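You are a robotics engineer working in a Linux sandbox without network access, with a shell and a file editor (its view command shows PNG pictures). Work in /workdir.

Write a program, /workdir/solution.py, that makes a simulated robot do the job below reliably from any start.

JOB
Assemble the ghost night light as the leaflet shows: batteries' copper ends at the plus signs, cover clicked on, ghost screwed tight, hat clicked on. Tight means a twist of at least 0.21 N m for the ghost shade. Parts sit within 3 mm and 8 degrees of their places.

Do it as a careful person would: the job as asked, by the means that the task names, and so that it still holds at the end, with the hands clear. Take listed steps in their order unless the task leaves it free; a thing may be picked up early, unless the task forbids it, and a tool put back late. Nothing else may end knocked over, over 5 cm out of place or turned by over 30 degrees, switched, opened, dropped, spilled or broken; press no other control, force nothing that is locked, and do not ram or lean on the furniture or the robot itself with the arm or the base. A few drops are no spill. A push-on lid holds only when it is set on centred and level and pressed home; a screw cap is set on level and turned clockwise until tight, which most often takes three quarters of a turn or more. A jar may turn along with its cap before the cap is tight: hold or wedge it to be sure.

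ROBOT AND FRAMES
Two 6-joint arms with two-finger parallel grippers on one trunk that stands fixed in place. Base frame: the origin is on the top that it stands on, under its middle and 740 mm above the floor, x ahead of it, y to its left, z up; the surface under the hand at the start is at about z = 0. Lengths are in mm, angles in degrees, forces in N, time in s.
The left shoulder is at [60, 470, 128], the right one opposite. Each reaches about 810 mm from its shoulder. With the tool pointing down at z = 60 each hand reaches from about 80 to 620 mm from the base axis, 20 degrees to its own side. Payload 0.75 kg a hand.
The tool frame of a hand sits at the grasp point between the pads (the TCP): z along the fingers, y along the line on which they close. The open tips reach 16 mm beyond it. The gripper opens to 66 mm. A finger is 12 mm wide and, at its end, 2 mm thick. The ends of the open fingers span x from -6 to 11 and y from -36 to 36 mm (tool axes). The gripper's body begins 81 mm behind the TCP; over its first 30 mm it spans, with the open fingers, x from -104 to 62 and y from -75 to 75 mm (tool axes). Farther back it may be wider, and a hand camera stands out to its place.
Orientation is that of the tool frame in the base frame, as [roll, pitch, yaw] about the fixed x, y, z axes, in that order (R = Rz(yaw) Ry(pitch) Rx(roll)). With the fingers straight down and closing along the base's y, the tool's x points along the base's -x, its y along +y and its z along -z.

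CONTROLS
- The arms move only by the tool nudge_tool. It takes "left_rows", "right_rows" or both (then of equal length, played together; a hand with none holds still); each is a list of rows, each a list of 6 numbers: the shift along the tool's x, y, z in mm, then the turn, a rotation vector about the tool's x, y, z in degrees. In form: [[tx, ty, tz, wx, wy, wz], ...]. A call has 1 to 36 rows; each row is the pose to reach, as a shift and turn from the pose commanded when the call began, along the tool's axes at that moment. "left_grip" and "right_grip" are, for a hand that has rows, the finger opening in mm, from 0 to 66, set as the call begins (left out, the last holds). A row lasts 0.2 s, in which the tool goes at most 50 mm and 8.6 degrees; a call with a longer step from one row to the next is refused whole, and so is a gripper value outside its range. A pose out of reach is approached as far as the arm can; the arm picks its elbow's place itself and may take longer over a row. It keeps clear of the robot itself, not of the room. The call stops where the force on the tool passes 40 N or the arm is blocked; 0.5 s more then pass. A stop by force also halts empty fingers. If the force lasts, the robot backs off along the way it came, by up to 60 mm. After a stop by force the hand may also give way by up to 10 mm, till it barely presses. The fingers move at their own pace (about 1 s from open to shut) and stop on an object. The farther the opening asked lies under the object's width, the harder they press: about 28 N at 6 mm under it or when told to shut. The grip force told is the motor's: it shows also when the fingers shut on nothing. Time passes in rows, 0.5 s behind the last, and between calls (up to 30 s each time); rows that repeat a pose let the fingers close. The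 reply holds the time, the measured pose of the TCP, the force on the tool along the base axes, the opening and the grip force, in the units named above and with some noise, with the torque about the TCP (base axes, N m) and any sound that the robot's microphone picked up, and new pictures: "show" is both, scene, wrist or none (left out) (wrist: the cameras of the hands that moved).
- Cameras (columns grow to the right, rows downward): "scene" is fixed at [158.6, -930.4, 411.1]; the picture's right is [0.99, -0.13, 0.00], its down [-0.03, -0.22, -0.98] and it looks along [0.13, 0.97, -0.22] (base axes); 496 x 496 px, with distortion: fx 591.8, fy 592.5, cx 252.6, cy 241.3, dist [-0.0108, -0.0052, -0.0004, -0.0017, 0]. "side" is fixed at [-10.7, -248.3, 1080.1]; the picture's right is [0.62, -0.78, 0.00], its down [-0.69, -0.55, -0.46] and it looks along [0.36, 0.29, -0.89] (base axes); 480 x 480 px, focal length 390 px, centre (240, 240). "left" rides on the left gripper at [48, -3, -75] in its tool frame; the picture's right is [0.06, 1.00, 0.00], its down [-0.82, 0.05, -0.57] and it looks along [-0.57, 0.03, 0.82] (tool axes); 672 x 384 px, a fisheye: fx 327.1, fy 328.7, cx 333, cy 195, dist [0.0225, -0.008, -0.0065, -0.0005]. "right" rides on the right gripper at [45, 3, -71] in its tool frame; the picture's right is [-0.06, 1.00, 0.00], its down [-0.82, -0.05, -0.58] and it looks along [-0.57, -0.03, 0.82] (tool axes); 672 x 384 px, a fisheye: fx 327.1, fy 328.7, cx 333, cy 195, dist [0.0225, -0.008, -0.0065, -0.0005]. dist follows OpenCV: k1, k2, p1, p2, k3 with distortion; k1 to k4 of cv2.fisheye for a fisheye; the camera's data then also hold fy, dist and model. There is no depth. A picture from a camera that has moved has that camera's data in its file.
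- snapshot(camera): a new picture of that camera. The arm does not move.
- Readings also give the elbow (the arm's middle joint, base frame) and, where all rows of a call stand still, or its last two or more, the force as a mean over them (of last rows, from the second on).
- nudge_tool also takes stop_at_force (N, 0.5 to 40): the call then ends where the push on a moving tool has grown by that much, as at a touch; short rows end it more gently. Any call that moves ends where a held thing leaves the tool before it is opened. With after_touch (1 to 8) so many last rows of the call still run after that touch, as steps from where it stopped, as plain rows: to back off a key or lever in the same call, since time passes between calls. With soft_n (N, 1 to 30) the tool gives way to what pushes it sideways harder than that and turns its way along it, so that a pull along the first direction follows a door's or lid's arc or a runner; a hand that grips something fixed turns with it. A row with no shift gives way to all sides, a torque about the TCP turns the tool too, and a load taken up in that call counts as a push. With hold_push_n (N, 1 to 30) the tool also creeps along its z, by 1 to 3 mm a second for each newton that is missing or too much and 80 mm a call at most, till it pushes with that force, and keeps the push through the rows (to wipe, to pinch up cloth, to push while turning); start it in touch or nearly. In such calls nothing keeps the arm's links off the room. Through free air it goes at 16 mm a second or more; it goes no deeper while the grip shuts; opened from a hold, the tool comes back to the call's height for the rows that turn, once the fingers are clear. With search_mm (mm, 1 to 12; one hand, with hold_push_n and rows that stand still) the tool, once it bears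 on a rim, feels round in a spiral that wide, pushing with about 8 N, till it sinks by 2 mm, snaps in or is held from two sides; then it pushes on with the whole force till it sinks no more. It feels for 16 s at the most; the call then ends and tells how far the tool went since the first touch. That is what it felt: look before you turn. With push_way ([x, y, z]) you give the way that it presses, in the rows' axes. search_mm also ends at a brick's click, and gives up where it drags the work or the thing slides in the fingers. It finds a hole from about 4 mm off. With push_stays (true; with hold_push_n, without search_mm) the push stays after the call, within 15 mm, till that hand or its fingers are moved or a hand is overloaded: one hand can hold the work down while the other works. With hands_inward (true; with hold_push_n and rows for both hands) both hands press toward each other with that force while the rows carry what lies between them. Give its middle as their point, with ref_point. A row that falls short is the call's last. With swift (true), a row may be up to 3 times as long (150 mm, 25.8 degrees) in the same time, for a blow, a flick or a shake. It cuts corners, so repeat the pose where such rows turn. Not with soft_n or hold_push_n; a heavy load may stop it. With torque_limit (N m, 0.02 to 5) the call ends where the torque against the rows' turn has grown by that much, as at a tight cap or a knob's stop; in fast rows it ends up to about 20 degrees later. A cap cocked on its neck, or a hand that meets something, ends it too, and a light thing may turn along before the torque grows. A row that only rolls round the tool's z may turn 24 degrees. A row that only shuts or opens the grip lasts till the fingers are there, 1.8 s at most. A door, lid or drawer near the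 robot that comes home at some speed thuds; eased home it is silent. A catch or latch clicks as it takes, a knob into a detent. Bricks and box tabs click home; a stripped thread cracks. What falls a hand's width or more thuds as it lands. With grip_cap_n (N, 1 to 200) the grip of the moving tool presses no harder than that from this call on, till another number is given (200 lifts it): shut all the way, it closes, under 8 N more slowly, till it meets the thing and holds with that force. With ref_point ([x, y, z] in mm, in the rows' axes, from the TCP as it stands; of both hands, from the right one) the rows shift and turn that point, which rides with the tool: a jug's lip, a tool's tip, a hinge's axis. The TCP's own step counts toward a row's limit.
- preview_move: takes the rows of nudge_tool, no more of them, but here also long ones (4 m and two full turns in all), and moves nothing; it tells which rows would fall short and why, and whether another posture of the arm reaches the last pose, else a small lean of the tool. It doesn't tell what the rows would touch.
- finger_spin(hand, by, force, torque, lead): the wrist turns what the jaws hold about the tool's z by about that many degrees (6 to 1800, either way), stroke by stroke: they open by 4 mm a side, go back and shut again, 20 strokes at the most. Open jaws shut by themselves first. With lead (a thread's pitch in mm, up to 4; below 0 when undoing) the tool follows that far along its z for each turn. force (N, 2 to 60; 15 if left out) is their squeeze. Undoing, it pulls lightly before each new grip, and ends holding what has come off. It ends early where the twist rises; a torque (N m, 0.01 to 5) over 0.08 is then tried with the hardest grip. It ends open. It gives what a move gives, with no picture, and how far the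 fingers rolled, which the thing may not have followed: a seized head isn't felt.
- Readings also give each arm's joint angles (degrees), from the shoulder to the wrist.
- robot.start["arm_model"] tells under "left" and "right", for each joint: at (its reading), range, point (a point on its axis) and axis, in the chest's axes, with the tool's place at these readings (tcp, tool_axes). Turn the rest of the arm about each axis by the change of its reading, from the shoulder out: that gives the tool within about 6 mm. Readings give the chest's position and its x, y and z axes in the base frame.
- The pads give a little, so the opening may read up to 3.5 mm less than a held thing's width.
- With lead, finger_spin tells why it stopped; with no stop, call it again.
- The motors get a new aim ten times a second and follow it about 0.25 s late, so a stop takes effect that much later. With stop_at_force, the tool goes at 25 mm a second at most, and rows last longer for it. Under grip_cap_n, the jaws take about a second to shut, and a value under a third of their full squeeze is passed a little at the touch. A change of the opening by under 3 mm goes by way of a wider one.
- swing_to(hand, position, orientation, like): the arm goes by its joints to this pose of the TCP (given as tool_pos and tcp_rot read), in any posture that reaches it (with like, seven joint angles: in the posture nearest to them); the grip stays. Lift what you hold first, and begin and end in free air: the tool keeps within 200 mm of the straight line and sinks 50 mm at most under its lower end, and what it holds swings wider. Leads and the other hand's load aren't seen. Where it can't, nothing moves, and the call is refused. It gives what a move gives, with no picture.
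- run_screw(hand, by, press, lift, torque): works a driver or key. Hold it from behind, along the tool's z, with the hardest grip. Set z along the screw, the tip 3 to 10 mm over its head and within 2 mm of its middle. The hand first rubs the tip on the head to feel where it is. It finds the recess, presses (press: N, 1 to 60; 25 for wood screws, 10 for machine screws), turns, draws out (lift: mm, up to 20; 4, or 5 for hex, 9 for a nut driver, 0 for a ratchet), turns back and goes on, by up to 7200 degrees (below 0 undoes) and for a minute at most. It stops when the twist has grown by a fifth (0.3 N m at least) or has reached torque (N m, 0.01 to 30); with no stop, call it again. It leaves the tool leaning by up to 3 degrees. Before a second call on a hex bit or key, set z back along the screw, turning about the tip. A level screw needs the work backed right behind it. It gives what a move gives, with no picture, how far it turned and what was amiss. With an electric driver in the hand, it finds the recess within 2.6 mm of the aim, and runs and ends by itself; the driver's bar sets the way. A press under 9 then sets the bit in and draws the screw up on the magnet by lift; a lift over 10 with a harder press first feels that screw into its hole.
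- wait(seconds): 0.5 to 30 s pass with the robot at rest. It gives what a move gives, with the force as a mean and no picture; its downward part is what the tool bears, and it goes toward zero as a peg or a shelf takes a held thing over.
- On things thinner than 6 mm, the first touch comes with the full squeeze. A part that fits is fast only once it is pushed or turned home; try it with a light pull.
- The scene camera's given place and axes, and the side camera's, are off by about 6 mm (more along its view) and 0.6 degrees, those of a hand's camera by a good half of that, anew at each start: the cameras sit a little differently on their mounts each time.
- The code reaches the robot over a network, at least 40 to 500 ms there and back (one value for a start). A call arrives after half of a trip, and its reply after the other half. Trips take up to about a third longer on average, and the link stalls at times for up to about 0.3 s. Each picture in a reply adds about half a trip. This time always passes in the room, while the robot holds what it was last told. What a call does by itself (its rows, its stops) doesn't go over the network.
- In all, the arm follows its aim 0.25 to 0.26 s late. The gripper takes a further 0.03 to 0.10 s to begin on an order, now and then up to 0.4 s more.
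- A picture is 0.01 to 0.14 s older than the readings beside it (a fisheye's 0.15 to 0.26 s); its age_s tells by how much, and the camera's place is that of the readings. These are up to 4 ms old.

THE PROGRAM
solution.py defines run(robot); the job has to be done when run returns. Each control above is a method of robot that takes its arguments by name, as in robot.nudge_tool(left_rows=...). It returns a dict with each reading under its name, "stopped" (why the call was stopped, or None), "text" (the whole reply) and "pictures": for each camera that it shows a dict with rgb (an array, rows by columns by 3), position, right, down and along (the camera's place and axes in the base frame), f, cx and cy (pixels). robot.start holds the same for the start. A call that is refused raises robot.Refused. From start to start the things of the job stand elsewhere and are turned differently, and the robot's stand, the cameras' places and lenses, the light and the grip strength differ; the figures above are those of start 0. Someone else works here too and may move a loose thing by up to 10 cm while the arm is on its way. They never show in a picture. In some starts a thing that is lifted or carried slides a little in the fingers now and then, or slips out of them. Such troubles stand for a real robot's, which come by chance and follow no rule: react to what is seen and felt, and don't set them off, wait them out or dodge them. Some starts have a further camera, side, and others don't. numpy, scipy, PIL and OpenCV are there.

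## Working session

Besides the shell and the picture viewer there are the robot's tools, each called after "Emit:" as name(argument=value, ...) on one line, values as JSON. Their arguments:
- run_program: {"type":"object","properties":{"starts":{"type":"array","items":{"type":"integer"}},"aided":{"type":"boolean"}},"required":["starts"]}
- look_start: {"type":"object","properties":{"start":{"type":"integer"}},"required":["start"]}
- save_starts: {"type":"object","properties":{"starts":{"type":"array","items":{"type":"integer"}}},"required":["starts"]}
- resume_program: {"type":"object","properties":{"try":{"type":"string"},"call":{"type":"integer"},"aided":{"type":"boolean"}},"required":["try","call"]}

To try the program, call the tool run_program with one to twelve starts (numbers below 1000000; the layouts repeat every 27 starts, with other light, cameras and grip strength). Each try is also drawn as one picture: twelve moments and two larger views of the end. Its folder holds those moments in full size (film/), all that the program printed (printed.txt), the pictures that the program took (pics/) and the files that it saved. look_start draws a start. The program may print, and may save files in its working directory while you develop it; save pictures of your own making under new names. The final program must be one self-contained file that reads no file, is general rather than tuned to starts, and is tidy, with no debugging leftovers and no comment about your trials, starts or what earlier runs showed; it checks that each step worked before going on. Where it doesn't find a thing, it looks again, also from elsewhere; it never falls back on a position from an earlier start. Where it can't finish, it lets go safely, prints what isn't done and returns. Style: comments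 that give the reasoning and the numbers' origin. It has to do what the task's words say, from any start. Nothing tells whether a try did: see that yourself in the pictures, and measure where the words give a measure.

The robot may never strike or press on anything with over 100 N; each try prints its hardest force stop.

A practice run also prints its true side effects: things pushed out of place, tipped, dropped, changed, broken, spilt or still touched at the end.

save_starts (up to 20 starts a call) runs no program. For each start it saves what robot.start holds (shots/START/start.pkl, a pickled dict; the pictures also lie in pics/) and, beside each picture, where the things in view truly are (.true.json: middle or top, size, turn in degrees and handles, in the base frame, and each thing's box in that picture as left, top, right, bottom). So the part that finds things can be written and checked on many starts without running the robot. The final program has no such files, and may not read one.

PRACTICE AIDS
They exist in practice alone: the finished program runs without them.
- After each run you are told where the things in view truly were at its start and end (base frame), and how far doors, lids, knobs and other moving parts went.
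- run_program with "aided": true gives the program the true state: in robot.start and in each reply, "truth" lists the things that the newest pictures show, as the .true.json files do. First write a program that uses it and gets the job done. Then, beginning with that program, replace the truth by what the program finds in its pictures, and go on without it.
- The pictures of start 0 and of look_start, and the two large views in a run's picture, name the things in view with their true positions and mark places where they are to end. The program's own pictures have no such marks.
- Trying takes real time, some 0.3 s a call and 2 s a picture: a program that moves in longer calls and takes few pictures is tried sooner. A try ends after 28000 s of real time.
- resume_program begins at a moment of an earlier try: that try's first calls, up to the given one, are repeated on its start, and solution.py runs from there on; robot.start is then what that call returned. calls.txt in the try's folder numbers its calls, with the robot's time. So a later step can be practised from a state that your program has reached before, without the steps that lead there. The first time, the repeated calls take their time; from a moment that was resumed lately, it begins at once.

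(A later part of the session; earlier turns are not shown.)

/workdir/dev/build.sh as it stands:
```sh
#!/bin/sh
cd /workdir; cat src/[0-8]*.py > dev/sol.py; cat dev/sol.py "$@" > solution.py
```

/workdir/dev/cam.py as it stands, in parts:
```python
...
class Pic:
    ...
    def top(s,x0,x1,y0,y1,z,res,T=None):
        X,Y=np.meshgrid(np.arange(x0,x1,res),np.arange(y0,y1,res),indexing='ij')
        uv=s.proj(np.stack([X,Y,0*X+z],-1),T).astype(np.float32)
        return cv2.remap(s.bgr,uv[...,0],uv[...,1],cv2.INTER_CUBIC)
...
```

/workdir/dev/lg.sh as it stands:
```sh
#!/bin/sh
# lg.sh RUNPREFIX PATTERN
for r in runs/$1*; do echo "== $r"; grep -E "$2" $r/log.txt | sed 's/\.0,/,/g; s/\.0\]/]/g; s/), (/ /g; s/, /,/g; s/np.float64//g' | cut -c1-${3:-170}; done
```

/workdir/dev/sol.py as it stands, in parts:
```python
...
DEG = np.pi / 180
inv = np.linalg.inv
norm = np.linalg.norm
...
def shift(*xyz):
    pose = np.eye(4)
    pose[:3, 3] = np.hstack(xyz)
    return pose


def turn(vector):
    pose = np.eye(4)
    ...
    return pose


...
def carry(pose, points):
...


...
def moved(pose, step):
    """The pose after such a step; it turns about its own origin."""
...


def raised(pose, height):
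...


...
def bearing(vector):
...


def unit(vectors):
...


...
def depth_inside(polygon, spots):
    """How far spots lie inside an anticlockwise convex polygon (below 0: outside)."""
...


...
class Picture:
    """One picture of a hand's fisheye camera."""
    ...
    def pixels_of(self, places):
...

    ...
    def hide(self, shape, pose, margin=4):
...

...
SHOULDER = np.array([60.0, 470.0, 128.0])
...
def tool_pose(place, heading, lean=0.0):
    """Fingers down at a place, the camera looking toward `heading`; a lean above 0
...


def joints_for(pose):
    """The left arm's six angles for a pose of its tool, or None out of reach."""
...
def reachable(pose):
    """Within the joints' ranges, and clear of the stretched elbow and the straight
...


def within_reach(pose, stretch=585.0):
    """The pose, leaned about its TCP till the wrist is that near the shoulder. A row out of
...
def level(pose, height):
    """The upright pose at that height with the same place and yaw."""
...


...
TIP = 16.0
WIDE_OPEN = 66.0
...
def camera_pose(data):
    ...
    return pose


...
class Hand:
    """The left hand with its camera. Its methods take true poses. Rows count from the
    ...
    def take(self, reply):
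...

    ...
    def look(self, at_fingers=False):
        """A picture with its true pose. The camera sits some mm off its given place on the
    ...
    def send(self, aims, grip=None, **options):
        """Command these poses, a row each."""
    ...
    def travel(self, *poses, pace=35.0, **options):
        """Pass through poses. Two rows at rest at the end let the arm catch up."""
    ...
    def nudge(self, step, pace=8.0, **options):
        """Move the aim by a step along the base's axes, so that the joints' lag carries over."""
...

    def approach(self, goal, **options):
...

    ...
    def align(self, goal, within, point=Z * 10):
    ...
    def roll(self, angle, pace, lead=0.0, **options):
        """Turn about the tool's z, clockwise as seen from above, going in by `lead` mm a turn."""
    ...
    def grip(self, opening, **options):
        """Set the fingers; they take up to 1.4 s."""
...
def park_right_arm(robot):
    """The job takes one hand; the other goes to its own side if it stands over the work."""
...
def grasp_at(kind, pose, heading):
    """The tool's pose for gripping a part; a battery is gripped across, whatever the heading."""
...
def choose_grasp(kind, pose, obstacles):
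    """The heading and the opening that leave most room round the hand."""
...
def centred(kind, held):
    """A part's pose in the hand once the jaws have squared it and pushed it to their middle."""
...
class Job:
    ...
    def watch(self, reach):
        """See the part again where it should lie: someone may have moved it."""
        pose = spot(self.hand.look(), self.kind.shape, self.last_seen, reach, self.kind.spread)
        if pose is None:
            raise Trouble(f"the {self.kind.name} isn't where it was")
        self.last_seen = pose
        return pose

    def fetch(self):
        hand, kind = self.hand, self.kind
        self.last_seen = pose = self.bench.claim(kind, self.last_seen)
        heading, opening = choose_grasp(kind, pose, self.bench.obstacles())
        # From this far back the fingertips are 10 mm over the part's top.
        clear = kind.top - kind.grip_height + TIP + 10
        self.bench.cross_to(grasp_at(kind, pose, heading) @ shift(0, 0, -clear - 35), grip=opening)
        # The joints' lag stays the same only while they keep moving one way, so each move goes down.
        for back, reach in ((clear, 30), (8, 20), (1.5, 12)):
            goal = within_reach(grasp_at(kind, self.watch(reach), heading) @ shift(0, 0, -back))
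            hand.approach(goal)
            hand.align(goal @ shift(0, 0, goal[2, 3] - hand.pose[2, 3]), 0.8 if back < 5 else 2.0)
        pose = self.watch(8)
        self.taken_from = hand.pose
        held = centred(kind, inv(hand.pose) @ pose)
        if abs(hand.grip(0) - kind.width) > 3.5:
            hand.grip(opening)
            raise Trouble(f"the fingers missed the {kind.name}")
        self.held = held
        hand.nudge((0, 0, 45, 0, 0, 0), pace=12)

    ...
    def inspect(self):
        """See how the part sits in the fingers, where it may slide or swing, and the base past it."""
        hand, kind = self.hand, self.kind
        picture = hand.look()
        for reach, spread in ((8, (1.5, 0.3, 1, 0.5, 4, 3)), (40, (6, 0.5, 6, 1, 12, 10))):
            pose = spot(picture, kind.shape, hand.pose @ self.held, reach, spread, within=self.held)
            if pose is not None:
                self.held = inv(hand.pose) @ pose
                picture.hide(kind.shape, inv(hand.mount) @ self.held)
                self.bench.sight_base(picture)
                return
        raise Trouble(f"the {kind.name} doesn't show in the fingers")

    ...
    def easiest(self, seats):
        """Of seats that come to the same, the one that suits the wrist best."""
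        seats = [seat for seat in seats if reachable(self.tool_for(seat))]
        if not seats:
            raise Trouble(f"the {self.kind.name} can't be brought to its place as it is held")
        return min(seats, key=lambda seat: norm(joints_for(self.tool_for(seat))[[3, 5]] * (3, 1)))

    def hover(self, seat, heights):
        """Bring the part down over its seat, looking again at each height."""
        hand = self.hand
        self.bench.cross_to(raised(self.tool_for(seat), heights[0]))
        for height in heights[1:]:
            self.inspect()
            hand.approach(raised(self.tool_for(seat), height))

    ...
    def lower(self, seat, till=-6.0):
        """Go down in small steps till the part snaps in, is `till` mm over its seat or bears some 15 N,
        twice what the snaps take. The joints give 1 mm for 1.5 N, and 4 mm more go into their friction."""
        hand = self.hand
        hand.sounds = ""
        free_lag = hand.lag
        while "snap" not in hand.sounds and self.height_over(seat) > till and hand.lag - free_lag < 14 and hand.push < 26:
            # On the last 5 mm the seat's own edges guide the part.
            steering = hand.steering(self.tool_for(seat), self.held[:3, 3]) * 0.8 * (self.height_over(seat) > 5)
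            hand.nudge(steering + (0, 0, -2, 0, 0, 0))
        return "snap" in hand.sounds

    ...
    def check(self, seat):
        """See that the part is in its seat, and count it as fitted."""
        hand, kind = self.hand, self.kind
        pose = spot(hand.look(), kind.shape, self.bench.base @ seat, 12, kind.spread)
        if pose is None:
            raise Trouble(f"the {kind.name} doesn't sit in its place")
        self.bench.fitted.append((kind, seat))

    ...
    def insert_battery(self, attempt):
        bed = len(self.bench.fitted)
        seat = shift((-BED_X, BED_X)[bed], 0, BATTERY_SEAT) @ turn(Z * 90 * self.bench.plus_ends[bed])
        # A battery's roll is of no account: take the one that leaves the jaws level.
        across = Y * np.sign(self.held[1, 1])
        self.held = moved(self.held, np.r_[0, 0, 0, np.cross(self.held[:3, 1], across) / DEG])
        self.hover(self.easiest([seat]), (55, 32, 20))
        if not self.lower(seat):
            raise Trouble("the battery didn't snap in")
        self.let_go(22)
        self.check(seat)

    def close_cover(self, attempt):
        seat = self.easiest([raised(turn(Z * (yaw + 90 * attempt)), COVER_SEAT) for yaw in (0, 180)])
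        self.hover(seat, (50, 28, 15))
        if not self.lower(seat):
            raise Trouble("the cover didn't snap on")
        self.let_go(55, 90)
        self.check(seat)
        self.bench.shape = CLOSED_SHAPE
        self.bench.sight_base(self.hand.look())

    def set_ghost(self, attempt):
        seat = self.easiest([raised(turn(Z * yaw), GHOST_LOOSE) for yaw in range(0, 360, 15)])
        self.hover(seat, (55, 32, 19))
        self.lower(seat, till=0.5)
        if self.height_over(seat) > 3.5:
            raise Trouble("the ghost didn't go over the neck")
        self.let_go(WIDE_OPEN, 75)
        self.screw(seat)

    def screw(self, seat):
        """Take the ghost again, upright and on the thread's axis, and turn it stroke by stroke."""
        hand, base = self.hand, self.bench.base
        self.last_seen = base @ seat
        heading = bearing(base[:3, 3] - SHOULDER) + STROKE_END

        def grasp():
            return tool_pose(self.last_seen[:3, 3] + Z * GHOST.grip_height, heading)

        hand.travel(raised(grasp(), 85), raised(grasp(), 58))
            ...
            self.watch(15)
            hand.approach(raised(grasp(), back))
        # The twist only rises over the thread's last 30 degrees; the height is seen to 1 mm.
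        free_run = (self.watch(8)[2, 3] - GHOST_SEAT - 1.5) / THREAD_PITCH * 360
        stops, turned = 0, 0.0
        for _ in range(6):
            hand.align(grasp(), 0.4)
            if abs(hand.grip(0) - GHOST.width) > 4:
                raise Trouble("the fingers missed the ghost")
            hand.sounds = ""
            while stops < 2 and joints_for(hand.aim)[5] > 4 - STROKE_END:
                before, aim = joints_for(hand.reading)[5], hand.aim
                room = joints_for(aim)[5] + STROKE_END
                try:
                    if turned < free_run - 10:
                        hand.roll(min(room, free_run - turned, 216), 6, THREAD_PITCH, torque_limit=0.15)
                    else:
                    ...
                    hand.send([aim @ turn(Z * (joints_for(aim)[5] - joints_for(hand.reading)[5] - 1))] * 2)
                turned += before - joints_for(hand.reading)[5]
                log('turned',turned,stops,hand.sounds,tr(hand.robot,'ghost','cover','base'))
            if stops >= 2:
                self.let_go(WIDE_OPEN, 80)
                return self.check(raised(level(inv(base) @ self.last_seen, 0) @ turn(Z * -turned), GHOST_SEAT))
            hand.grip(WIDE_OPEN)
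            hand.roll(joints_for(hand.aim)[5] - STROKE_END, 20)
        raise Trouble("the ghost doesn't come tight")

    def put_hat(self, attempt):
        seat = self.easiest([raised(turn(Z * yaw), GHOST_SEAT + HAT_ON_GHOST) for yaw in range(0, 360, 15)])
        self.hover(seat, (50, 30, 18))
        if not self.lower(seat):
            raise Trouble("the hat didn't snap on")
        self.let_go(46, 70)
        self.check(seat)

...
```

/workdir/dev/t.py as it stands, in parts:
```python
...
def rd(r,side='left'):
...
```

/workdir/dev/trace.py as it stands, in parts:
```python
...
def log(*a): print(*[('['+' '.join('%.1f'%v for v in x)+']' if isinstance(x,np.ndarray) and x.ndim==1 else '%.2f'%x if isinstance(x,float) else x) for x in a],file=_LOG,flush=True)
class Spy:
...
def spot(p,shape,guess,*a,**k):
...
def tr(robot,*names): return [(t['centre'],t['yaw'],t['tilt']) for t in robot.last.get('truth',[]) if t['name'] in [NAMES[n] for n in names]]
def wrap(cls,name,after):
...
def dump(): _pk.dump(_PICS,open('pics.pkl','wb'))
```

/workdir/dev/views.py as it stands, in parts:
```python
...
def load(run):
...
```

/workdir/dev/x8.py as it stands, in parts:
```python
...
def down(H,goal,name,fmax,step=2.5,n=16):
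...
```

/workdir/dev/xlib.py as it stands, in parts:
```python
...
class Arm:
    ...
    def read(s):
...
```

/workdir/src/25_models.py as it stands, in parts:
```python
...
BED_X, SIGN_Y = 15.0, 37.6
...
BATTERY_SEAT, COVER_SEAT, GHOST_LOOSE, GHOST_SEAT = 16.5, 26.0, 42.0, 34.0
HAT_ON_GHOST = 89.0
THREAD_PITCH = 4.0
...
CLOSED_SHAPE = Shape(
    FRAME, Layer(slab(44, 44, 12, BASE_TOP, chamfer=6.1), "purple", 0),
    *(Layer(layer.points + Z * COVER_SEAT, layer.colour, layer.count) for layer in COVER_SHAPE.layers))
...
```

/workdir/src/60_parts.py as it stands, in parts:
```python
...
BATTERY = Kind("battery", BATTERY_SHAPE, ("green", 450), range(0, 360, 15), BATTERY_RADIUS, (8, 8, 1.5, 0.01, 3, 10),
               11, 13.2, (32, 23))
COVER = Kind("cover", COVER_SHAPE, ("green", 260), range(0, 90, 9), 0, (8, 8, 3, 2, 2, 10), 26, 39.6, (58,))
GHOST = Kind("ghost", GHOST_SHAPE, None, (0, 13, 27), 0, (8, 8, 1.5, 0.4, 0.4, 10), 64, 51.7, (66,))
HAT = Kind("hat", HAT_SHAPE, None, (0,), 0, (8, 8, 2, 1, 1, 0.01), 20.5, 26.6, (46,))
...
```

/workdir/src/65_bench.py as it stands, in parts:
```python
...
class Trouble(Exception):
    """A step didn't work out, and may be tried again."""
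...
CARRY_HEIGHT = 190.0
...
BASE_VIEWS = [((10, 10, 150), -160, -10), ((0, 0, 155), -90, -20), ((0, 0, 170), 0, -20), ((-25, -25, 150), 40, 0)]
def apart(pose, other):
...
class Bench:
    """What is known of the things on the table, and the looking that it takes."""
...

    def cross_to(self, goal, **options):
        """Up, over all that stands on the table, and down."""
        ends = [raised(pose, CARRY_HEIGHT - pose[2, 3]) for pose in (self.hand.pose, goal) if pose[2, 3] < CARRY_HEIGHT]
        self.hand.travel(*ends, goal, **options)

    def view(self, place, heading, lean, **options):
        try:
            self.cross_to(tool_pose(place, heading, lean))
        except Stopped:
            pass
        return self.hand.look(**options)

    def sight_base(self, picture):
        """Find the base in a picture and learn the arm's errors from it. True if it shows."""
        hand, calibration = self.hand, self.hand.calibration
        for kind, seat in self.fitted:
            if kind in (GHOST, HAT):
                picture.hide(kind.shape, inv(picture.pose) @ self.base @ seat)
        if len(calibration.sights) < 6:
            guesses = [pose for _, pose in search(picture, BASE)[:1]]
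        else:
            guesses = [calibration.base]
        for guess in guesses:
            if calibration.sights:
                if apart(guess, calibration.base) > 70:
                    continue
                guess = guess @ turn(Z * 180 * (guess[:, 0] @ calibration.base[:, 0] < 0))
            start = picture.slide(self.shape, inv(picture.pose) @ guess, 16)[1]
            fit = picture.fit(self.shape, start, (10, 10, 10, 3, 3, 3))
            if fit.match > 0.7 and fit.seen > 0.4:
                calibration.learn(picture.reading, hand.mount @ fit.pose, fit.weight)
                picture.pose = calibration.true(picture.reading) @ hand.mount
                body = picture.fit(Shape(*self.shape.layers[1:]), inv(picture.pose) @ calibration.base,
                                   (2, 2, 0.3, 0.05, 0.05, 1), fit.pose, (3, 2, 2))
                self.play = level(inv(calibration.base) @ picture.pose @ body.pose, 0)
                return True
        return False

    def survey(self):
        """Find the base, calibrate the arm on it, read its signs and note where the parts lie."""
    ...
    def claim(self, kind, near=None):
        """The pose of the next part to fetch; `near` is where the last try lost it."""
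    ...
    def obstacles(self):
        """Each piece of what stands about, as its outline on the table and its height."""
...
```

```bash
cd /workdir && python3 - <<'E'
s=open('src/65_bench.py').read()
a=s.index('    def cross_to(');b=s.index('    def view(')
s=s[:a]+'''    def cross_to(self, goal, hang=None, **options):
        """Up, across and down. A part that hangs `hang` mm under the TCP is carried no higher than
        what stands along the way calls for, so that it doesn't fall far if it slips."""
        start, height = self.hand.pose, CARRY_HEIGHT
        if hang is not None:
            way = np.linspace(start[:2, 3], goal[:2, 3], 20)
            tops = [top for outline, top in self.obstacles() if depth_inside(outline, way).max() > -80]
            height = min(max(max(tops, default=0) + hang + 35, goal[2, 3] + 15), height)
        ends = [raised(pose, height - pose[2, 3]) for pose in (start, goal) if pose[2, 3] < height]
        self.hand.travel(*ends, goal, **options)

'''+s[b:]
s=s.replace('fit.seen > 0.4:','fit.seen > 0.3:')
open('src/65_bench.py','w').write(s)

s=open('src/60_parts.py').read()
s+='''def triangulated_battery(sightings):
    """A battery's pose from pairs of a camera's place and the pose seen from there. One picture
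    tells only the directions to its ends well, as its glossy sides blur its size."""
    ends = []
    for end in (-25 * X, 25 * X):
        rays = unit(np.array([carry(pose, end) - eye for eye, pose in sightings]))
        across = np.eye(3) - rays[:, :, None] * rays[:, None]
        ends.append(np.linalg.solve(across.sum(0), sum(part @ eye for part, (eye, _) in zip(across, sightings))))
    middle, axis = np.mean(ends, 0), unit(ends[1] - ends[0])
    # Good to 1 mm and 2 degrees: within twice that, it lies flat on the table.
    if middle[2] < BATTERY_RADIUS + 2:
        middle[2], axis[2] = BATTERY_RADIUS, 0
    return shift(middle) @ turn(Z * bearing(axis)) @ turn(Y * -np.arcsin(axis[2]) / DEG)


'''
open('src/60_parts.py','w').write(s)
E
cat > src/70_job.py <<'E'
# ------------------------------------------------------------------- the job

# The last joint turns 175 degrees either way.
STROKE_END = 165.0
# The job asks for 0.21 N m. The cover is twisted out of its snap from about 0.35.
TIGHT = 0.235


class Job:
    """The steps of the leaflet. `kind` is the part being worked on, `held` its pose in the hand."""

    def __init__(self, robot):
        self.hand = Hand(robot)
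        self.bench = Bench(self.hand)
        self.kind = self.held = self.taken_from = self.last_seen = None

    # Picking up and carrying

    def watch(self, reach, spread=None):
        """See the part again where it should lie: someone may have moved it."""
        pose = spot(self.hand.look(), self.kind.shape, self.last_seen, reach, spread or self.kind.spread)
        if pose is None:
            raise Trouble(f"the {self.kind.name} isn't where it was")
        self.last_seen = pose
        return pose

    def measure_battery(self, heading):
        """A battery may lie on the wooden rest, or with one end on it: look from both its sides."""
        sightings = []
        above = tool_pose(self.last_seen[:3, 3] + Z * 135, heading, -8)
        for side in (-1, 1):
            move = self.hand.travel if sightings else self.bench.cross_to
            move(above @ shift(0, 25 * side, 0) @ turn(X * 14 * side))
            pose = self.watch(30)
            sightings.append(((self.hand.pose @ self.hand.mount)[:3, 3], pose))
        self.last_seen = triangulated_battery(sightings)

    def fetch(self):
        hand, kind = self.hand, self.kind
        self.last_seen = self.bench.claim(kind, self.last_seen)
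        heading, opening = choose_grasp(kind, self.last_seen, self.bench.obstacles())
        move, spread = self.bench.cross_to, kind.spread
        if kind is BATTERY:
            self.measure_battery(heading)
            move, spread = hand.travel, (8, 8, 0.03, 0.01, 0.05, 10)
        # From this far back the fingertips are 10 mm over the part's top.
        clear = kind.top - kind.grip_height + TIP + 10
        move(grasp_at(kind, self.last_seen, heading) @ shift(0, 0, -clear - 35), grip=opening)
        # The joints' lag stays the same only while they keep moving one way, so each move goes down.
        # They creep on by the last 1.5 mm.
        for back, reach in ((clear, 30), (8, 20), (1.5, 12)):
            goal = within_reach(grasp_at(kind, self.watch(reach, spread), heading) @ shift(0, 0, -back))
            hand.approach(goal)
            hand.align(goal @ shift(0, 0, goal[2, 3] - hand.pose[2, 3]), 0.8 if back < 5 else 2.0)
        pose = self.watch(8, spread)
        self.taken_from = hand.pose
        held = centred(kind, inv(hand.pose) @ pose)
        if abs(hand.grip(0) - kind.width) > 3.5:
            hand.grip(opening)
            raise Trouble(f"the fingers missed the {kind.name}")
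        self.held = held
        # Going up, the arm trails its aim by as much as 20 mm.
        hand.nudge((0, 0, 45, 0, 0, 0), pace=12)

    def holding(self):
        if self.held is not None and self.hand.opening < self.kind.width - 8:
            self.last_seen, self.held = self.hand.pose, None
        return self.held is not None

    def put_back(self):
        self.bench.cross_to(raised(self.taken_from, 20), hang=self.kind.grip_height + 7)
        self.hand.approach(raised(self.taken_from, 2), pace=4)
        self.let_go(self.kind.openings[-1])

    def let_go(self, opening, rise=70):
        self.last_seen, self.held = self.hand.pose, None
        self.hand.grip(opening)
        self.hand.nudge((0, 0, rise, 0, 0, 0), pace=10)

    # Putting in place. A seat is a part's pose in the base's axes.

    def inspect(self):
        """See how the part sits in the fingers, where it may slide or swing, and the base past it."""
        hand, kind = self.hand, self.kind
        picture = hand.look()
        unmoved = (1.5, 0.3, 0.03, 0.01, 0.05, 1) if kind is BATTERY else (1.5, 0.3, 1, 0.5, 4, 3)
        for reach, spread in ((8, unmoved), (40, (6, 0.5, 6, 1, 12, 10))):
            pose = spot(picture, kind.shape, hand.pose @ self.held, reach, spread, within=self.held)
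            if pose is not None:
                self.held = inv(hand.pose) @ pose
                picture.hide(kind.shape, inv(hand.mount) @ self.held)
                self.bench.sight_base(picture)
                return
        self.put_back()
        raise Trouble(f"the {kind.name} doesn't sit right in the fingers")

    def tool_for(self, seat):
        return self.bench.base @ seat @ inv(self.held)

    def easiest(self, seats):
        """Of seats that come to the same, the one that suits the wrist best."""
        seats = [seat for seat in seats if reachable(self.tool_for(seat))]
        if not seats:
            self.put_back()
            raise Trouble(f"the {self.kind.name} can't be brought to its place as it is held")
        return min(seats, key=lambda seat: norm(joints_for(self.tool_for(seat))[[3, 5]] * (3, 1)))

    def hover(self, seat, heights):
        """Bring the part down over its seat, looking again at each height."""
        self.bench.cross_to(raised(self.tool_for(seat), heights[0]), hang=self.kind.grip_height + 7)
        for height in heights[1:]:
            self.inspect()
            self.hand.approach(raised(self.tool_for(seat), height))

    def height_over(self, seat):
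        return (self.hand.pose @ self.held)[2, 3] - seat[2, 3]

    def lower(self, seat, till=-12.0):
        """Go down in small steps till the part snaps in, is `till` mm over its seat or bears some 15 N,
        twice what the snaps take. The joints give 1 mm for 1.5 N, and 4 mm more go into their friction."""
        hand = self.hand
        hand.sounds = ""
        free_lag = hand.lag
        while "snap" not in hand.sounds and self.height_over(seat) > till and hand.lag - free_lag < 14 and hand.push < 26:
            # On the last 5 mm the seat's own edges guide the part.
            steering = hand.steering(self.tool_for(seat), self.held[:3, 3]) * 0.8 * (self.height_over(seat) > 5)
            hand.nudge(steering + (0, 0, -2, 0, 0, 0))
        # Taking the push off keeps the hand from plunging when the fingers open.
        hand.nudge((0, 0, max(hand.lag - free_lag, 0), 0, 0, 0))
        return "snap" in hand.sounds

    def check(self, seat):
        """See that the part is in its seat, and count it as fitted."""
        hand, bench, kind = self.hand, self.bench, self.kind
        for view in [None] + BASE_VIEWS:
            picture = bench.view((*bench.base[:2, 3], CARRY_HEIGHT + 30), *view[1:]) if view else hand.look()
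            pose = spot(picture, kind.shape, bench.base @ seat, 10, (3, 3, 0.1, 0.1, 0.1, kind.spread[5]))
            if pose is not None and apart(pose, bench.base @ seat) < 3:
                bench.fitted.append((kind, seat))
                return
        raise Trouble(f"the {kind.name} doesn't sit in its place")

    # The steps

    def insert_battery(self, attempt):
        bed = len(self.bench.fitted)
        seat = shift((-BED_X, BED_X)[bed], 0, BATTERY_SEAT) @ turn(Z * 90 * self.bench.plus_ends[bed])
        # A battery's roll is of no account: take the one that leaves the jaws level.
        across = Y * np.sign(self.held[1, 1])
        self.held = moved(self.held, np.r_[0, 0, 0, np.cross(self.held[:3, 1], across) / DEG])
        self.hover(self.easiest([seat]), (55, 32, 20))
        if not self.lower(seat):
            self.put_back()
            raise Trouble("the battery didn't snap in")
        self.let_go(22)
        self.check(seat)

    def close_cover(self, attempt):
        """The cover looks square, but the plug under it is oblong: each try is a quarter turn on."""
        seat = self.easiest([raised(turn(Z * (yaw + 90 * attempt)), COVER_SEAT) for yaw in (0, 180)])
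        self.hover(seat, (50, 28, 15))
        if not self.lower(seat):
            raise Trouble("the cover didn't snap on")
        self.let_go(55, 90)
        self.check(seat)
        self.bench.shape = CLOSED_SHAPE
        self.bench.sight_base(self.hand.look())

    def set_ghost(self, attempt):
        seat = self.easiest([raised(turn(Z * yaw), GHOST_LOOSE) for yaw in range(0, 360, 15)])
        self.hover(seat, (55, 32, 19))
        self.lower(seat, till=1.0)
        if self.height_over(seat) > 3.5:
            raise Trouble("the ghost didn't go over the neck")
        self.let_go(WIDE_OPEN)
        self.screw(seat)

    @property
    def wrist(self):
        """The last joint's angle: it falls as the hand turns clockwise."""
        return joints_for(self.hand.reading)[5]

    def twist(self, angle, pace, torque):
        """Turn the ghost on, following its thread. True if the twist rose by `torque`."""
        hand = self.hand
        aim, wrist = hand.aim, joints_for(hand.aim)[5]
        try:
            hand.roll(min(angle, wrist + STROKE_END), pace, THREAD_PITCH, torque_limit=torque)
        except Stopped:
            pass
        stopped = "torque" in (hand.reply["stopped"] or "")
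        # A stop drops the aim, and the torque counts from a call's start: so take up the aim again,
        # a little short of where the wrist is, which leaves it slack.
        angle = wrist - self.wrist - 0.5
        hand.send([aim @ shift(0, 0, THREAD_PITCH * angle / 360) @ turn(Z * angle)] * 2)
        return stopped

    def screw(self, seat):
        """Take the ghost again, upright and on the thread's axis, and turn it stroke by stroke."""
        hand, base = self.hand, self.bench.base
        self.last_seen = base @ seat
        heading = bearing(base[:3, 3] - SHOULDER) + STROKE_END - 3

        def grasp():
            return tool_pose(self.last_seen[:3, 3] + Z * GHOST.grip_height, heading)

        hand.travel(raised(grasp(), 85), raised(grasp(), 58))
        for back in (25, 2):
            self.watch(15)
            hand.approach(raised(grasp(), back))
        # The twist only rises over the thread's last 30 degrees; the height is seen to 1 mm.
        free_run = (min(self.watch(8)[2, 3], GHOST_LOOSE) - GHOST_SEAT - 0.8) / THREAD_PITCH * 360
        stops, turned = 0, 0.0
        for _ in range(6):
            hand.align(grasp(), 0.4)
            if abs(hand.grip(0) - GHOST.width) > 4:
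                raise Trouble("the fingers missed the ghost")
            hand.sounds = ""
            # A push of a few newtons starts the thread, and keeps the base down and the cover in.
            hand.nudge((0, 0, -6, 0, 0, 0))
            while stops < 2 and self.wrist > 12 - STROKE_END:
                before = self.wrist
                if turned < free_run - 15:
                    if self.twist(min(free_run - turned, 216), 6, 0.15):
                        free_run = 0
                else:
                    # Slow, as the stop comes 0.15 s late. A tight thread stops it twice running.
                    stops = stops + 1 if self.twist(45, 1.25, TIGHT) else 0
                turned += before - self.wrist
            if stops >= 2:
                self.let_go(WIDE_OPEN, 90)
                return self.check(raised(level(inv(base) @ base @ seat, 0) @ turn(Z * -turned), GHOST_SEAT))
            hand.nudge((0, 0, 6, 0, 0, 0))
            hand.grip(WIDE_OPEN)
            hand.roll(joints_for(hand.aim)[5] - STROKE_END, 20)
        raise Trouble("the ghost doesn't come tight")

    def put_hat(self, attempt):
        seat = self.easiest([raised(turn(Z * yaw), GHOST_SEAT + HAT_ON_GHOST) for yaw in range(0, 360, 15)])
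        self.hover(seat, (50, 30, 18))
        if not self.lower(seat):
            raise Trouble("the hat didn't snap on")
        self.let_go(46, 80)
        self.check(seat)

    def install(self, kind, step):
        self.kind, self.last_seen = kind, None
        attempt = 0
        for _ in range(6):
            try:
                if not self.holding():
                    self.fetch()
                attempt += 1
                return step(attempt - 1)
            except (Trouble, Stopped) as trouble:
                why = trouble
        raise Trouble(why)

    def assemble(self):
        self.bench.survey()
        self.install(BATTERY, self.insert_battery)
        self.install(BATTERY, self.insert_battery)
        self.install(COVER, self.close_cover)
        self.install(GHOST, self.set_ghost)
        self.install(HAT, self.put_hat)


E
cat >> dev/trace.py <<'E'
wrap(Job,'twist',lambda s,r,*a:log('twist',r,a,s.hand.sounds.split(),tr(s.hand.robot,'ghost','cover')))
_tri=triangulated_battery
def triangulated_battery(S):
    global BATTERY_RADIUS
    BATTERY_RADIUS=-99;r=_tri(S);BATTERY_RADIUS=7.2;log('TRI',float(r[2,3]),float(np.arcsin(r[2,0])/DEG));return _tri(S)
E
cat > dev/y2.py <<'E'
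def run(robot):
    robot=Spy(robot)
    try: park_right_arm(robot);Job(robot).assemble()
    except Trouble as e: print('GAVE UP',e)
    finally: dump()
E
dev/build.sh dev/trace.py dev/y2.py; cat > /tmp/a.py <<'E'
from t import *
A=tool_pose((300,200,142),0,-8);r=pickle.load(open('shots/0/start.pkl','rb'));M=inv(rd(r))@camera_pose(r['pictures']['left']);p=Picture(r['pictures']['left'])
for s in(-1,1):
    T=A@shift(0,25*s,0)@turn(X*14*s);p.pose=T@M;print(p.pose[:3,3],p.pixels_of([300,200,7]),joints_for(T))
E
./py /tmp/a.py
```

```text
[262.04 154.7  220.56] [318.15  94.48] [52.13 16.43 86.05 -2.41 93.42 51.34]
[262.19 241.12 221.59] [342.4   95.78] [ 36.37  -2.32 111.01  17.    70.08  31.69]
```

Emit:
run_program(starts=[2,6,23,26], aided=true)

```text
start 2: the program ran to its end; ended at 407 s after 240 calls; force stops 0; side effects: none; picture: runs/020_start2/film.png
truly, at the start (base frame, mm): green battery middle [288.0, 287.0, 13.0], turned -70.0 degrees; green battery middle [274.0, 100.0, 7.0], turned -17.0 degrees; bulb cover middle [310.0, 455.0, 11.0], turned 132.0 degrees; ghost shade middle [376.0, 38.0, 48.0], turned -135.0 degrees; witch hat middle [240.0, 4.0, 23.0], turned 8.0 degrees; eyeball stopper middle [261.0, -359.0, 25.0], turned -90.0 degrees; potion stand middle [366.0, -297.0, 10.0], turned -90.0 degrees; pumpkin stopper middle [261.0, -315.0, 26.0], turned -90.0 degrees; leaflet middle [645.0, -297.0, 133.0], turned -90.0 degrees; oval potion bottle middle [261.0, -212.0, 35.0], turned -110.0 degrees; round potion bottle middle [416.0, -132.0, 35.0], turned -70.0 degrees; six-sided potion bottle middle [261.0, -137.0, 35.0], turned -75.0 degrees; square potion bottle middle [341.0, -92.0, 35.0], turned -115.0 degrees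; leaflet middle [594.0, 223.0, 133.0], turned -88.0 degrees
truly, at the end (base frame, mm): green battery middle [375.0, 183.0, 16.0], turned -90.0 degrees; green battery middle [345.0, 183.0, 17.0], turned -91.0 degrees; bulb cover middle [352.0, 214.0, 41.0], turned 94.0 degrees; ghost shade middle [376.0, 38.0, 48.0], turned -135.0 degrees; witch hat middle [240.0, 4.0, 23.0], turned 8.0 degrees; eyeball stopper middle [261.0, -359.0, 25.0], turned -90.0 degrees; potion stand middle [366.0, -297.0, 10.0], turned -90.0 degrees; pumpkin stopper middle [261.0, -315.0, 26.0], turned -90.0 degrees; night light base middle [360.0, 183.0, 15.0], turned -90.0 degrees; leaflet middle [645.0, -297.0, 133.0], turned -90.0 degrees; oval potion bottle middle [261.0, -212.0, 35.0], turned -110.0 degrees; leaflet middle [594.0, 223.0, 133.0], turned -88.0 degrees; round potion bottle middle [416.0, -132.0, 35.0], turned -70.0 degrees; six-sided potion bottle middle [261.0, -137.0, 35.0], turned -75.0 degrees; square potion bottle middle [341.0, -92.0, 35.0], turned -115.0 degrees
GAVE UP no loose cover is to be seen

start 6: the program ran to its end; ended at 244 s after 161 calls; force stops 0; side effects: none; picture: runs/020_start6/film.png
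truly, at the start (base frame, mm): green battery middle [299.0, 289.0, 14.0], turned 78.0 degrees; green battery middle [242.0, 203.0, 7.0], turned -1.0 degrees; bulb cover middle [389.0, 319.0, 11.0], turned -109.0 degrees; ghost shade middle [245.0, 16.0, 48.0], turned 85.0 degrees; witch hat middle [147.0, 92.0, 23.0], turned -157.0 degrees; eyeball stopper middle [261.0, -359.0, 25.0], turned -90.0 degrees; potion stand middle [366.0, -297.0, 10.0], turned -90.0 degrees; pumpkin stopper middle [261.0, -315.0, 26.0], turned -90.0 degrees; leaflet middle [645.0, -297.0, 133.0], turned -90.0 degrees; oval potion bottle middle [261.0, -212.0, 35.0], turned -110.0 degrees; leaflet middle [616.0, 286.0, 133.0], turned -97.0 degrees; night light base middle [361.0, 183.0, 15.0], turned -90.0 degrees; round potion bottle middle [416.0, -132.0, 35.0], turned -70.0 degrees; six-sided potion bottle middle [261.0, -137.0, 35.0], turned -75.0 degrees; square potion bottle middle [341.0, -92.0, 35.0], turned -115.0 degrees
truly, at the end (base frame, mm): green battery middle [299.0, 289.0, 14.0], turned 78.0 degrees; green battery middle [345.0, 184.0, 17.0], turned -90.0 degrees; bulb cover middle [389.0, 319.0, 11.0], turned -109.0 degrees; ghost shade middle [245.0, 16.0, 48.0], turned 85.0 degrees; witch hat middle [147.0, 92.0, 23.0], turned -157.0 degrees; night light base middle [360.0, 184.0, 15.0], turned -90.0 degrees; eyeball stopper middle [261.0, -359.0, 25.0], turned -90.0 degrees; potion stand middle [366.0, -297.0, 10.0], turned -90.0 degrees; pumpkin stopper middle [261.0, -315.0, 26.0], turned -90.0 degrees; leaflet middle [616.0, 286.0, 133.0], turned -97.0 degrees; leaflet middle [645.0, -297.0, 133.0], turned -90.0 degrees; oval potion bottle middle [261.0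, -212.0, 35.0], turned -110.0 degrees; round potion bottle middle [416.0, -132.0, 35.0], turned -70.0 degrees; square potion bottle middle [341.0, -92.0, 35.0], turned -115.0 degrees; six-sided potion bottle middle [261.0, -137.0, 35.0], turned -75.0 degrees
GAVE UP the battery isn't where it was

start 23: the program ran to its end; ended at 486 s after 278 calls; force stops 0; side effects: none; picture: runs/020_start23/film.png
truly, at the start (base frame, mm): green battery middle [277.0, 193.0, 7.0], turned -119.0 degrees; green battery middle [268.0, 345.0, 13.0], turned -174.0 degrees; bulb cover middle [487.0, 381.0, 11.0], turned 61.0 degrees; ghost shade middle [479.0, 153.0, 48.0], turned 38.0 degrees; witch hat middle [252.0, 65.0, 23.0], turned 31.0 degrees; square potion bottle middle [341.0, -92.0, 35.0], turned -115.0 degrees; six-sided potion bottle middle [261.0, -137.0, 35.0], turned -75.0 degrees; round potion bottle middle [416.0, -132.0, 35.0], turned -70.0 degrees; night light base middle [361.0, 183.0, 15.0], turned -90.0 degrees; oval potion bottle middle [261.0, -212.0, 35.0], turned -110.0 degrees; potion stand middle [366.0, -297.0, 10.0], turned -90.0 degrees; pumpkin stopper middle [261.0, -315.0, 26.0], turned -90.0 degrees; eyeball stopper middle [261.0, -360.0, 25.0], turned -90.0 degrees
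truly, at the end (base frame, mm): green battery middle [271.0, 198.0, 7.0], turned -121.0 degrees; green battery middle [347.0, 183.0, 22.0], turned -89.0 degrees; bulb cover middle [487.0, 381.0, 11.0], turned 61.0 degrees; ghost shade middle [479.0, 153.0, 48.0], turned 38.0 degrees; witch hat middle [252.0, 65.0, 23.0], turned 31.0 degrees; night light base middle [363.0, 183.0, 21.0], turned -90.0 degrees; eyeball stopper middle [261.0, -360.0, 25.0], turned -90.0 degrees; pumpkin stopper middle [261.0, -315.0, 26.0], turned -90.0 degrees; potion stand middle [366.0, -297.0, 10.0], turned -90.0 degrees; square potion bottle middle [341.0, -92.0, 35.0], turned -115.0 degrees; oval potion bottle middle [261.0, -212.0, 35.0], turned -110.0 degrees; six-sided potion bottle middle [261.0, -137.0, 35.0], turned -75.0 degrees; round potion bottle middle [416.0, -132.0, 35.0], turned -70.0 degrees; leaflet middle [645.0, -297.0, 133.0], turned -90.0 degrees; leaflet middle [683.0, 244.0, 133.0], turned -90.0 degrees
GAVE UP the battery isn't where it was

start 26: the program ran to its end; ended at 285 s after 164 calls; force stops 0; side effects: none; picture: runs/020_start26/film.png
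truly, at the start (base frame, mm): green battery middle [234.0, 257.0, 10.0], turned 106.0 degrees; green battery middle [338.0, 93.0, 7.0], turned -38.0 degrees; bulb cover middle [400.0, 344.0, 11.0], turned -143.0 degrees; ghost shade middle [435.0, 191.0, 48.0], turned 66.0 degrees; witch hat middle [217.0, 136.0, 23.0], turned 81.0 degrees; square potion bottle middle [291.0, -92.0, 35.0], turned -115.0 degrees; round potion bottle middle [366.0, -132.0, 35.0], turned -70.0 degrees; six-sided potion bottle middle [211.0, -137.0, 35.0], turned -75.0 degrees; night light base middle [311.0, 183.0, 15.0], turned -90.0 degrees; oval potion bottle middle [211.0, -212.0, 35.0], turned -110.0 degrees; potion stand middle [316.0, -297.0, 10.0], turned -90.0 degrees; pumpkin stopper middle [211.0, -315.0, 26.0], turned -90.0 degrees; leaflet middle [620.0, 215.0, 133.0], turned -92.0 degrees; eyeball stopper middle [211.0, -360.0, 25.0], turned -90.0 degrees; leaflet middle [595.0, -297.0, 133.0], turned -90.0 degrees
truly, at the end (base frame, mm): green battery middle [234.0, 257.0, 10.0], turned 106.0 degrees; green battery middle [296.0, 183.0, 17.0], turned -91.0 degrees; bulb cover middle [400.0, 344.0, 11.0], turned -143.0 degrees; ghost shade middle [435.0, 191.0, 48.0], turned 66.0 degrees; witch hat middle [217.0, 136.0, 23.0], turned 81.0 degrees; night light base middle [311.0, 183.0, 15.0], turned -90.0 degrees; eyeball stopper middle [211.0, -360.0, 25.0], turned -90.0 degrees; pumpkin stopper middle [211.0, -315.0, 26.0], turned -90.0 degrees; potion stand middle [316.0, -297.0, 10.0], turned -90.0 degrees; oval potion bottle middle [211.0, -212.0, 35.0], turned -110.0 degrees; leaflet middle [595.0, -297.0, 133.0], turned -90.0 degrees; square potion bottle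 middle [291.0, -92.0, 35.0], turned -115.0 degrees; round potion bottle middle [366.0, -132.0, 35.0], turned -70.0 degrees; six-sided potion bottle middle [211.0, -137.0, 35.0], turned -75.0 degrees; leaflet middle [620.0, 215.0, 133.0], turned -92.0 degrees
GAVE UP the battery isn't where it was
```

```bash
cd /workdir && dev/lg.sh 020 'LOWER|TROUBLE|twist True|LOCATE|FAIL|TRI' 130
```

```text
== runs/020_start2
TRI 7.45 0.55
LOWER battery True [0.8 -0.6 0.2 -0.4 -0.1 -0] [([288,287,13],-70,11 [346,183,17],-91,1 [361,183,15],-90,0)]
TRI 13.55 0.86
LOWER battery True [1.2 -0.5 -0.4 -0.5 0.4 -0] [([376,182,16],-90,10 [346,182,17],-91,19 [361,182,15],-90,0)]
TROUBLE in close_cover stopped in row 12 (left hand): the held thing left the tool; the commanded pose is now the measured one
TROUBLE in locate no loose cover is to be seen
TROUBLE in locate no loose cover is to be seen
TROUBLE in locate no loose cover is to be seen
TROUBLE in locate no loose cover is to be seen
TROUBLE in locate no loose cover is to be seen
== runs/020_start23
TRI 10.05 0.70
spot 15 BATTERY [-0.5 0.0 -0.0 0.0 0.0 2.5] z 10.05 m 0.54 s 1.00 FAIL
TROUBLE in fetch the battery isn't where it was
LOCATE battery [268.0 340.8 6.7 -0.2 -0.0 -174.6]
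TRI 12.39 -1.51
spot 20 BATTERY [0.5 -0.4 0.0 -0.0 0.0 0.4] z 12.40 m 0.55 s 1.00 FAIL
TROUBLE in fetch the battery isn't where it was
LOCATE battery [276.0 186.5 5.0 6.2 3.6 -118.1]
TRI 9.62 0.20
spot 28 BATTERY [-0.6 0.2 -0.0 0.0 0.0 1.5] z 9.61 m 0.57 s 1.00 FAIL
TROUBLE in fetch the battery isn't where it was
LOCATE battery [275.5 186.9 6.0 -0.1 -0.1 -121.5]
TRI 9.54 -1.41
spot 35 BATTERY [-0.7 -0.0 -0.0 -0.0 -0.0 1.8] z 9.53 m 0.58 s 1.00 FAIL
TROUBLE in fetch the battery isn't where it was
LOCATE battery [275.2 186.8 5.9 -0.4 -0.2 -121.5]
TRI 10.70 -1.50
spot 43 BATTERY [-0.3 -0.2 -0.0 -0.0 -0.0 0.2] z 10.68 m 0.52 s 1.00 FAIL
TROUBLE in fetch the battery isn't where it was
LOCATE battery [268.2 340.9 6.7 -0.3 -0.0 -175.1]
TRI 12.31 0.44
LOWER battery True [0.1 -0.6 0.8 0.5 -0.1 0.2] [([277,193,7],-119,0 [346,183,18],-90,13 [361,183,15],-90,0)]
LOCATE battery [274.9 185.3 4.9 5.2 3.0 -119]
TRI 9.88 1.41
spot 63 BATTERY [-0.5 0.4 -0.0 0.0 0.0 1.3] z 9.90 m 0.58 s 1.00 FAIL
TROUBLE in fetch the battery isn't where it was
LOCATE battery [275.5 187.6 6.0 -0.5 -0.3 -121.9]
TRI 10.53 2.21
spot 69 BATTERY [-0.3 -0.3 0.0 0.0 0.0 0.7] z 10.58 m 0.57 s 1.00 FAIL
TROUBLE in fetch the battery isn't where it was
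LOCATE battery [275.4 187.5 5.9 -0.4 -0.2 -121.5]
TRI 10.02 -1.15
LOWER battery False [0.4 -1.0 7.8 0.1 0.2 -0] [([374,184,21],-89,14 [345,184,19],-89,4 [360,184,16],-90,1)]
TROUBLE in insert_battery the battery didn't snap in
LOCATE battery [268.0 192.1 5.2 -0.5 -0.3 -121]
TRI 9.73 -0.29
spot 87 BATTERY [0.3 -0.3 -0.0 0.0 -0.0 -0.2] z 9.72 m 0.55 s 1.00 FAIL
TROUBLE in fetch the battery isn't where it was
LOCATE battery [268.4 192.7 5.8 -1.1 -0.6 -122.9]
TRI 9.77 -1.45
spot 94 BATTERY [0.2 -0.0 -0.0 0.0 0.0 -1] z 9.78 m 0.48 s 1.00 FAIL
TROUBLE in fetch the battery isn't where it was
LOCATE battery [268.6 192.7 5.9 -0.1 -0.0 -122.6]
TRI 10.33 -0.26
spot 101 BATTERY [0.7 0.1 0.0 0.0 0.0 -0.6] z 10.33 m 0.52 s 1.00 FAIL
TROUBLE in fetch the battery isn't where it was
== runs/020_start26
TRI 8.03 -1.09
TROUBLE in insert_battery stopped in row 2 (left hand): the held thing left the tool; the commanded pose is now the measured one
LOCATE battery [343.2 110.8 6.6 -0.7 -2.6 -35.6]
TRI 8.75 -0.56
LOWER battery True [-0.0 -0.4 1.3 0.4 -0.4 -0.1] [([234,257,10],106,7 [297,183,17],-91,56 [312,183,15],-90,0)]
TRI 12.93 6.01
spot 31 BATTERY [0.2 0.3 0.0 0.0 -0.0 0.4] z 12.94 m 0.57 s 1.00 FAIL
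TROUBLE in fetch the battery isn't where it was
LOCATE battery [240.9 262.9 5.2 5.8 -4.4 108.3]
TRI 11.41 5.97
spot 38 BATTERY [0.2 -0.0 -0.0 0.0 -0.0 0] z 11.41 m 0.49 s 1.00 FAIL
TROUBLE in fetch the battery isn't where it was
LOCATE battery [241.0 262.7 4.9 6.8 -5.2 106.8]
TRI 12.27 6.67
spot 44 BATTERY [0.0 -0.4 -0.0 0.1 -0.2 1.4] z 12.25 m 0.57 s 1.00 FAIL
TROUBLE in fetch the battery isn't where it was
LOCATE battery [241.2 262.8 4.8 6.5 -5.0 107.1]
TRI 12.83 5.68
spot 50 BATTERY [-0.5 0.0 0.0 -0.0 0.1 -0.9] z 12.82 m 0.56 s 1.00 FAIL
TROUBLE in fetch the battery isn't where it was
LOCATE battery [241.0 262.6 5.0 6.6 -5.1 107.4]
TRI 12.29 6.08
spot 56 BATTERY [0.0 -0.4 -0.0 -0.0 0.1 -0.6] z 12.31 m 0.56 s 1.00 FAIL
TROUBLE in fetch the battery isn't where it was
LOCATE battery [241.2 262.6 5.0 5.2 -4.0 108]
TRI 12.31 5.51
spot 62 BATTERY [-0.5 0.1 0.0 0.0 -0.1 1] z 12.27 m 0.51 s 1.00 FAIL
TROUBLE in fetch the battery isn't where it was
== runs/020_start6
TRI 7.07 -2.22
TROUBLE in insert_battery stopped in row 8 (left hand): the held thing left the tool; the commanded pose is now the measured one
LOCATE battery [245.8 204.1 5.6 0.0 -1.6 -8.1]
TRI 6.42 -0.09
LOWER battery True [0.6 0.7 -0.2 -0.1 -0.2 0.2] [([299,289,14],78,5 [347,182,17],-90,52 [361,182,15],-90,0)]
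TRI 14.99 4.51
spot 32 BATTERY [-0.2 0.4 0.0 0.0 -0.0 0.1] z 15.07 m 0.58 s 1.00 FAIL
TROUBLE in fetch the battery isn't where it was
LOCATE battery [304.0 281.0 6.4 1.0 -1.3 76.4]
TRI 15.59 2.97
spot 38 BATTERY [-0.3 0.4 0.0 0.0 0.1 -1.2] z 15.65 m 0.51 s 1.00 FAIL
TROUBLE in fetch the battery isn't where it was
LOCATE battery [303.9 280.8 6.2 -0.1 0.1 77.6]
TRI 14.58 2.76
spot 45 BATTERY [0.0 -0.1 -0.0 0.0 -0.0 0] z 14.62 m 0.57 s 1.00 FAIL
TROUBLE in fetch the battery isn't where it was
LOCATE battery [304.0 280.8 7.0 0.7 -0.9 76.8]
TRI 14.72 2.43
spot 51 BATTERY [-0.5 0.9 0.0 0.0 0.0 -0.7] z 14.75 m 0.53 s 1.00 FAIL
TROUBLE in fetch the battery isn't where it was
LOCATE battery [303.9 280.9 7.1 0.6 -0.7 78.3]
TRI 14.72 3.42
spot 56 BATTERY [0.1 -0.1 -0.0 0.0 0.0 -0.6] z 14.71 m 0.56 s 1.00 FAIL
TROUBLE in fetch the battery isn't where it was
LOCATE battery [304.3 281.1 6.4 1.1 -1.4 76.4]
TRI 15.26 2.70
spot 62 BATTERY [-0.2 0.4 0.0 -0.0 -0.1 1.8] z 15.31 m 0.52 s 1.00 FAIL
TROUBLE in fetch the battery isn't where it was
```

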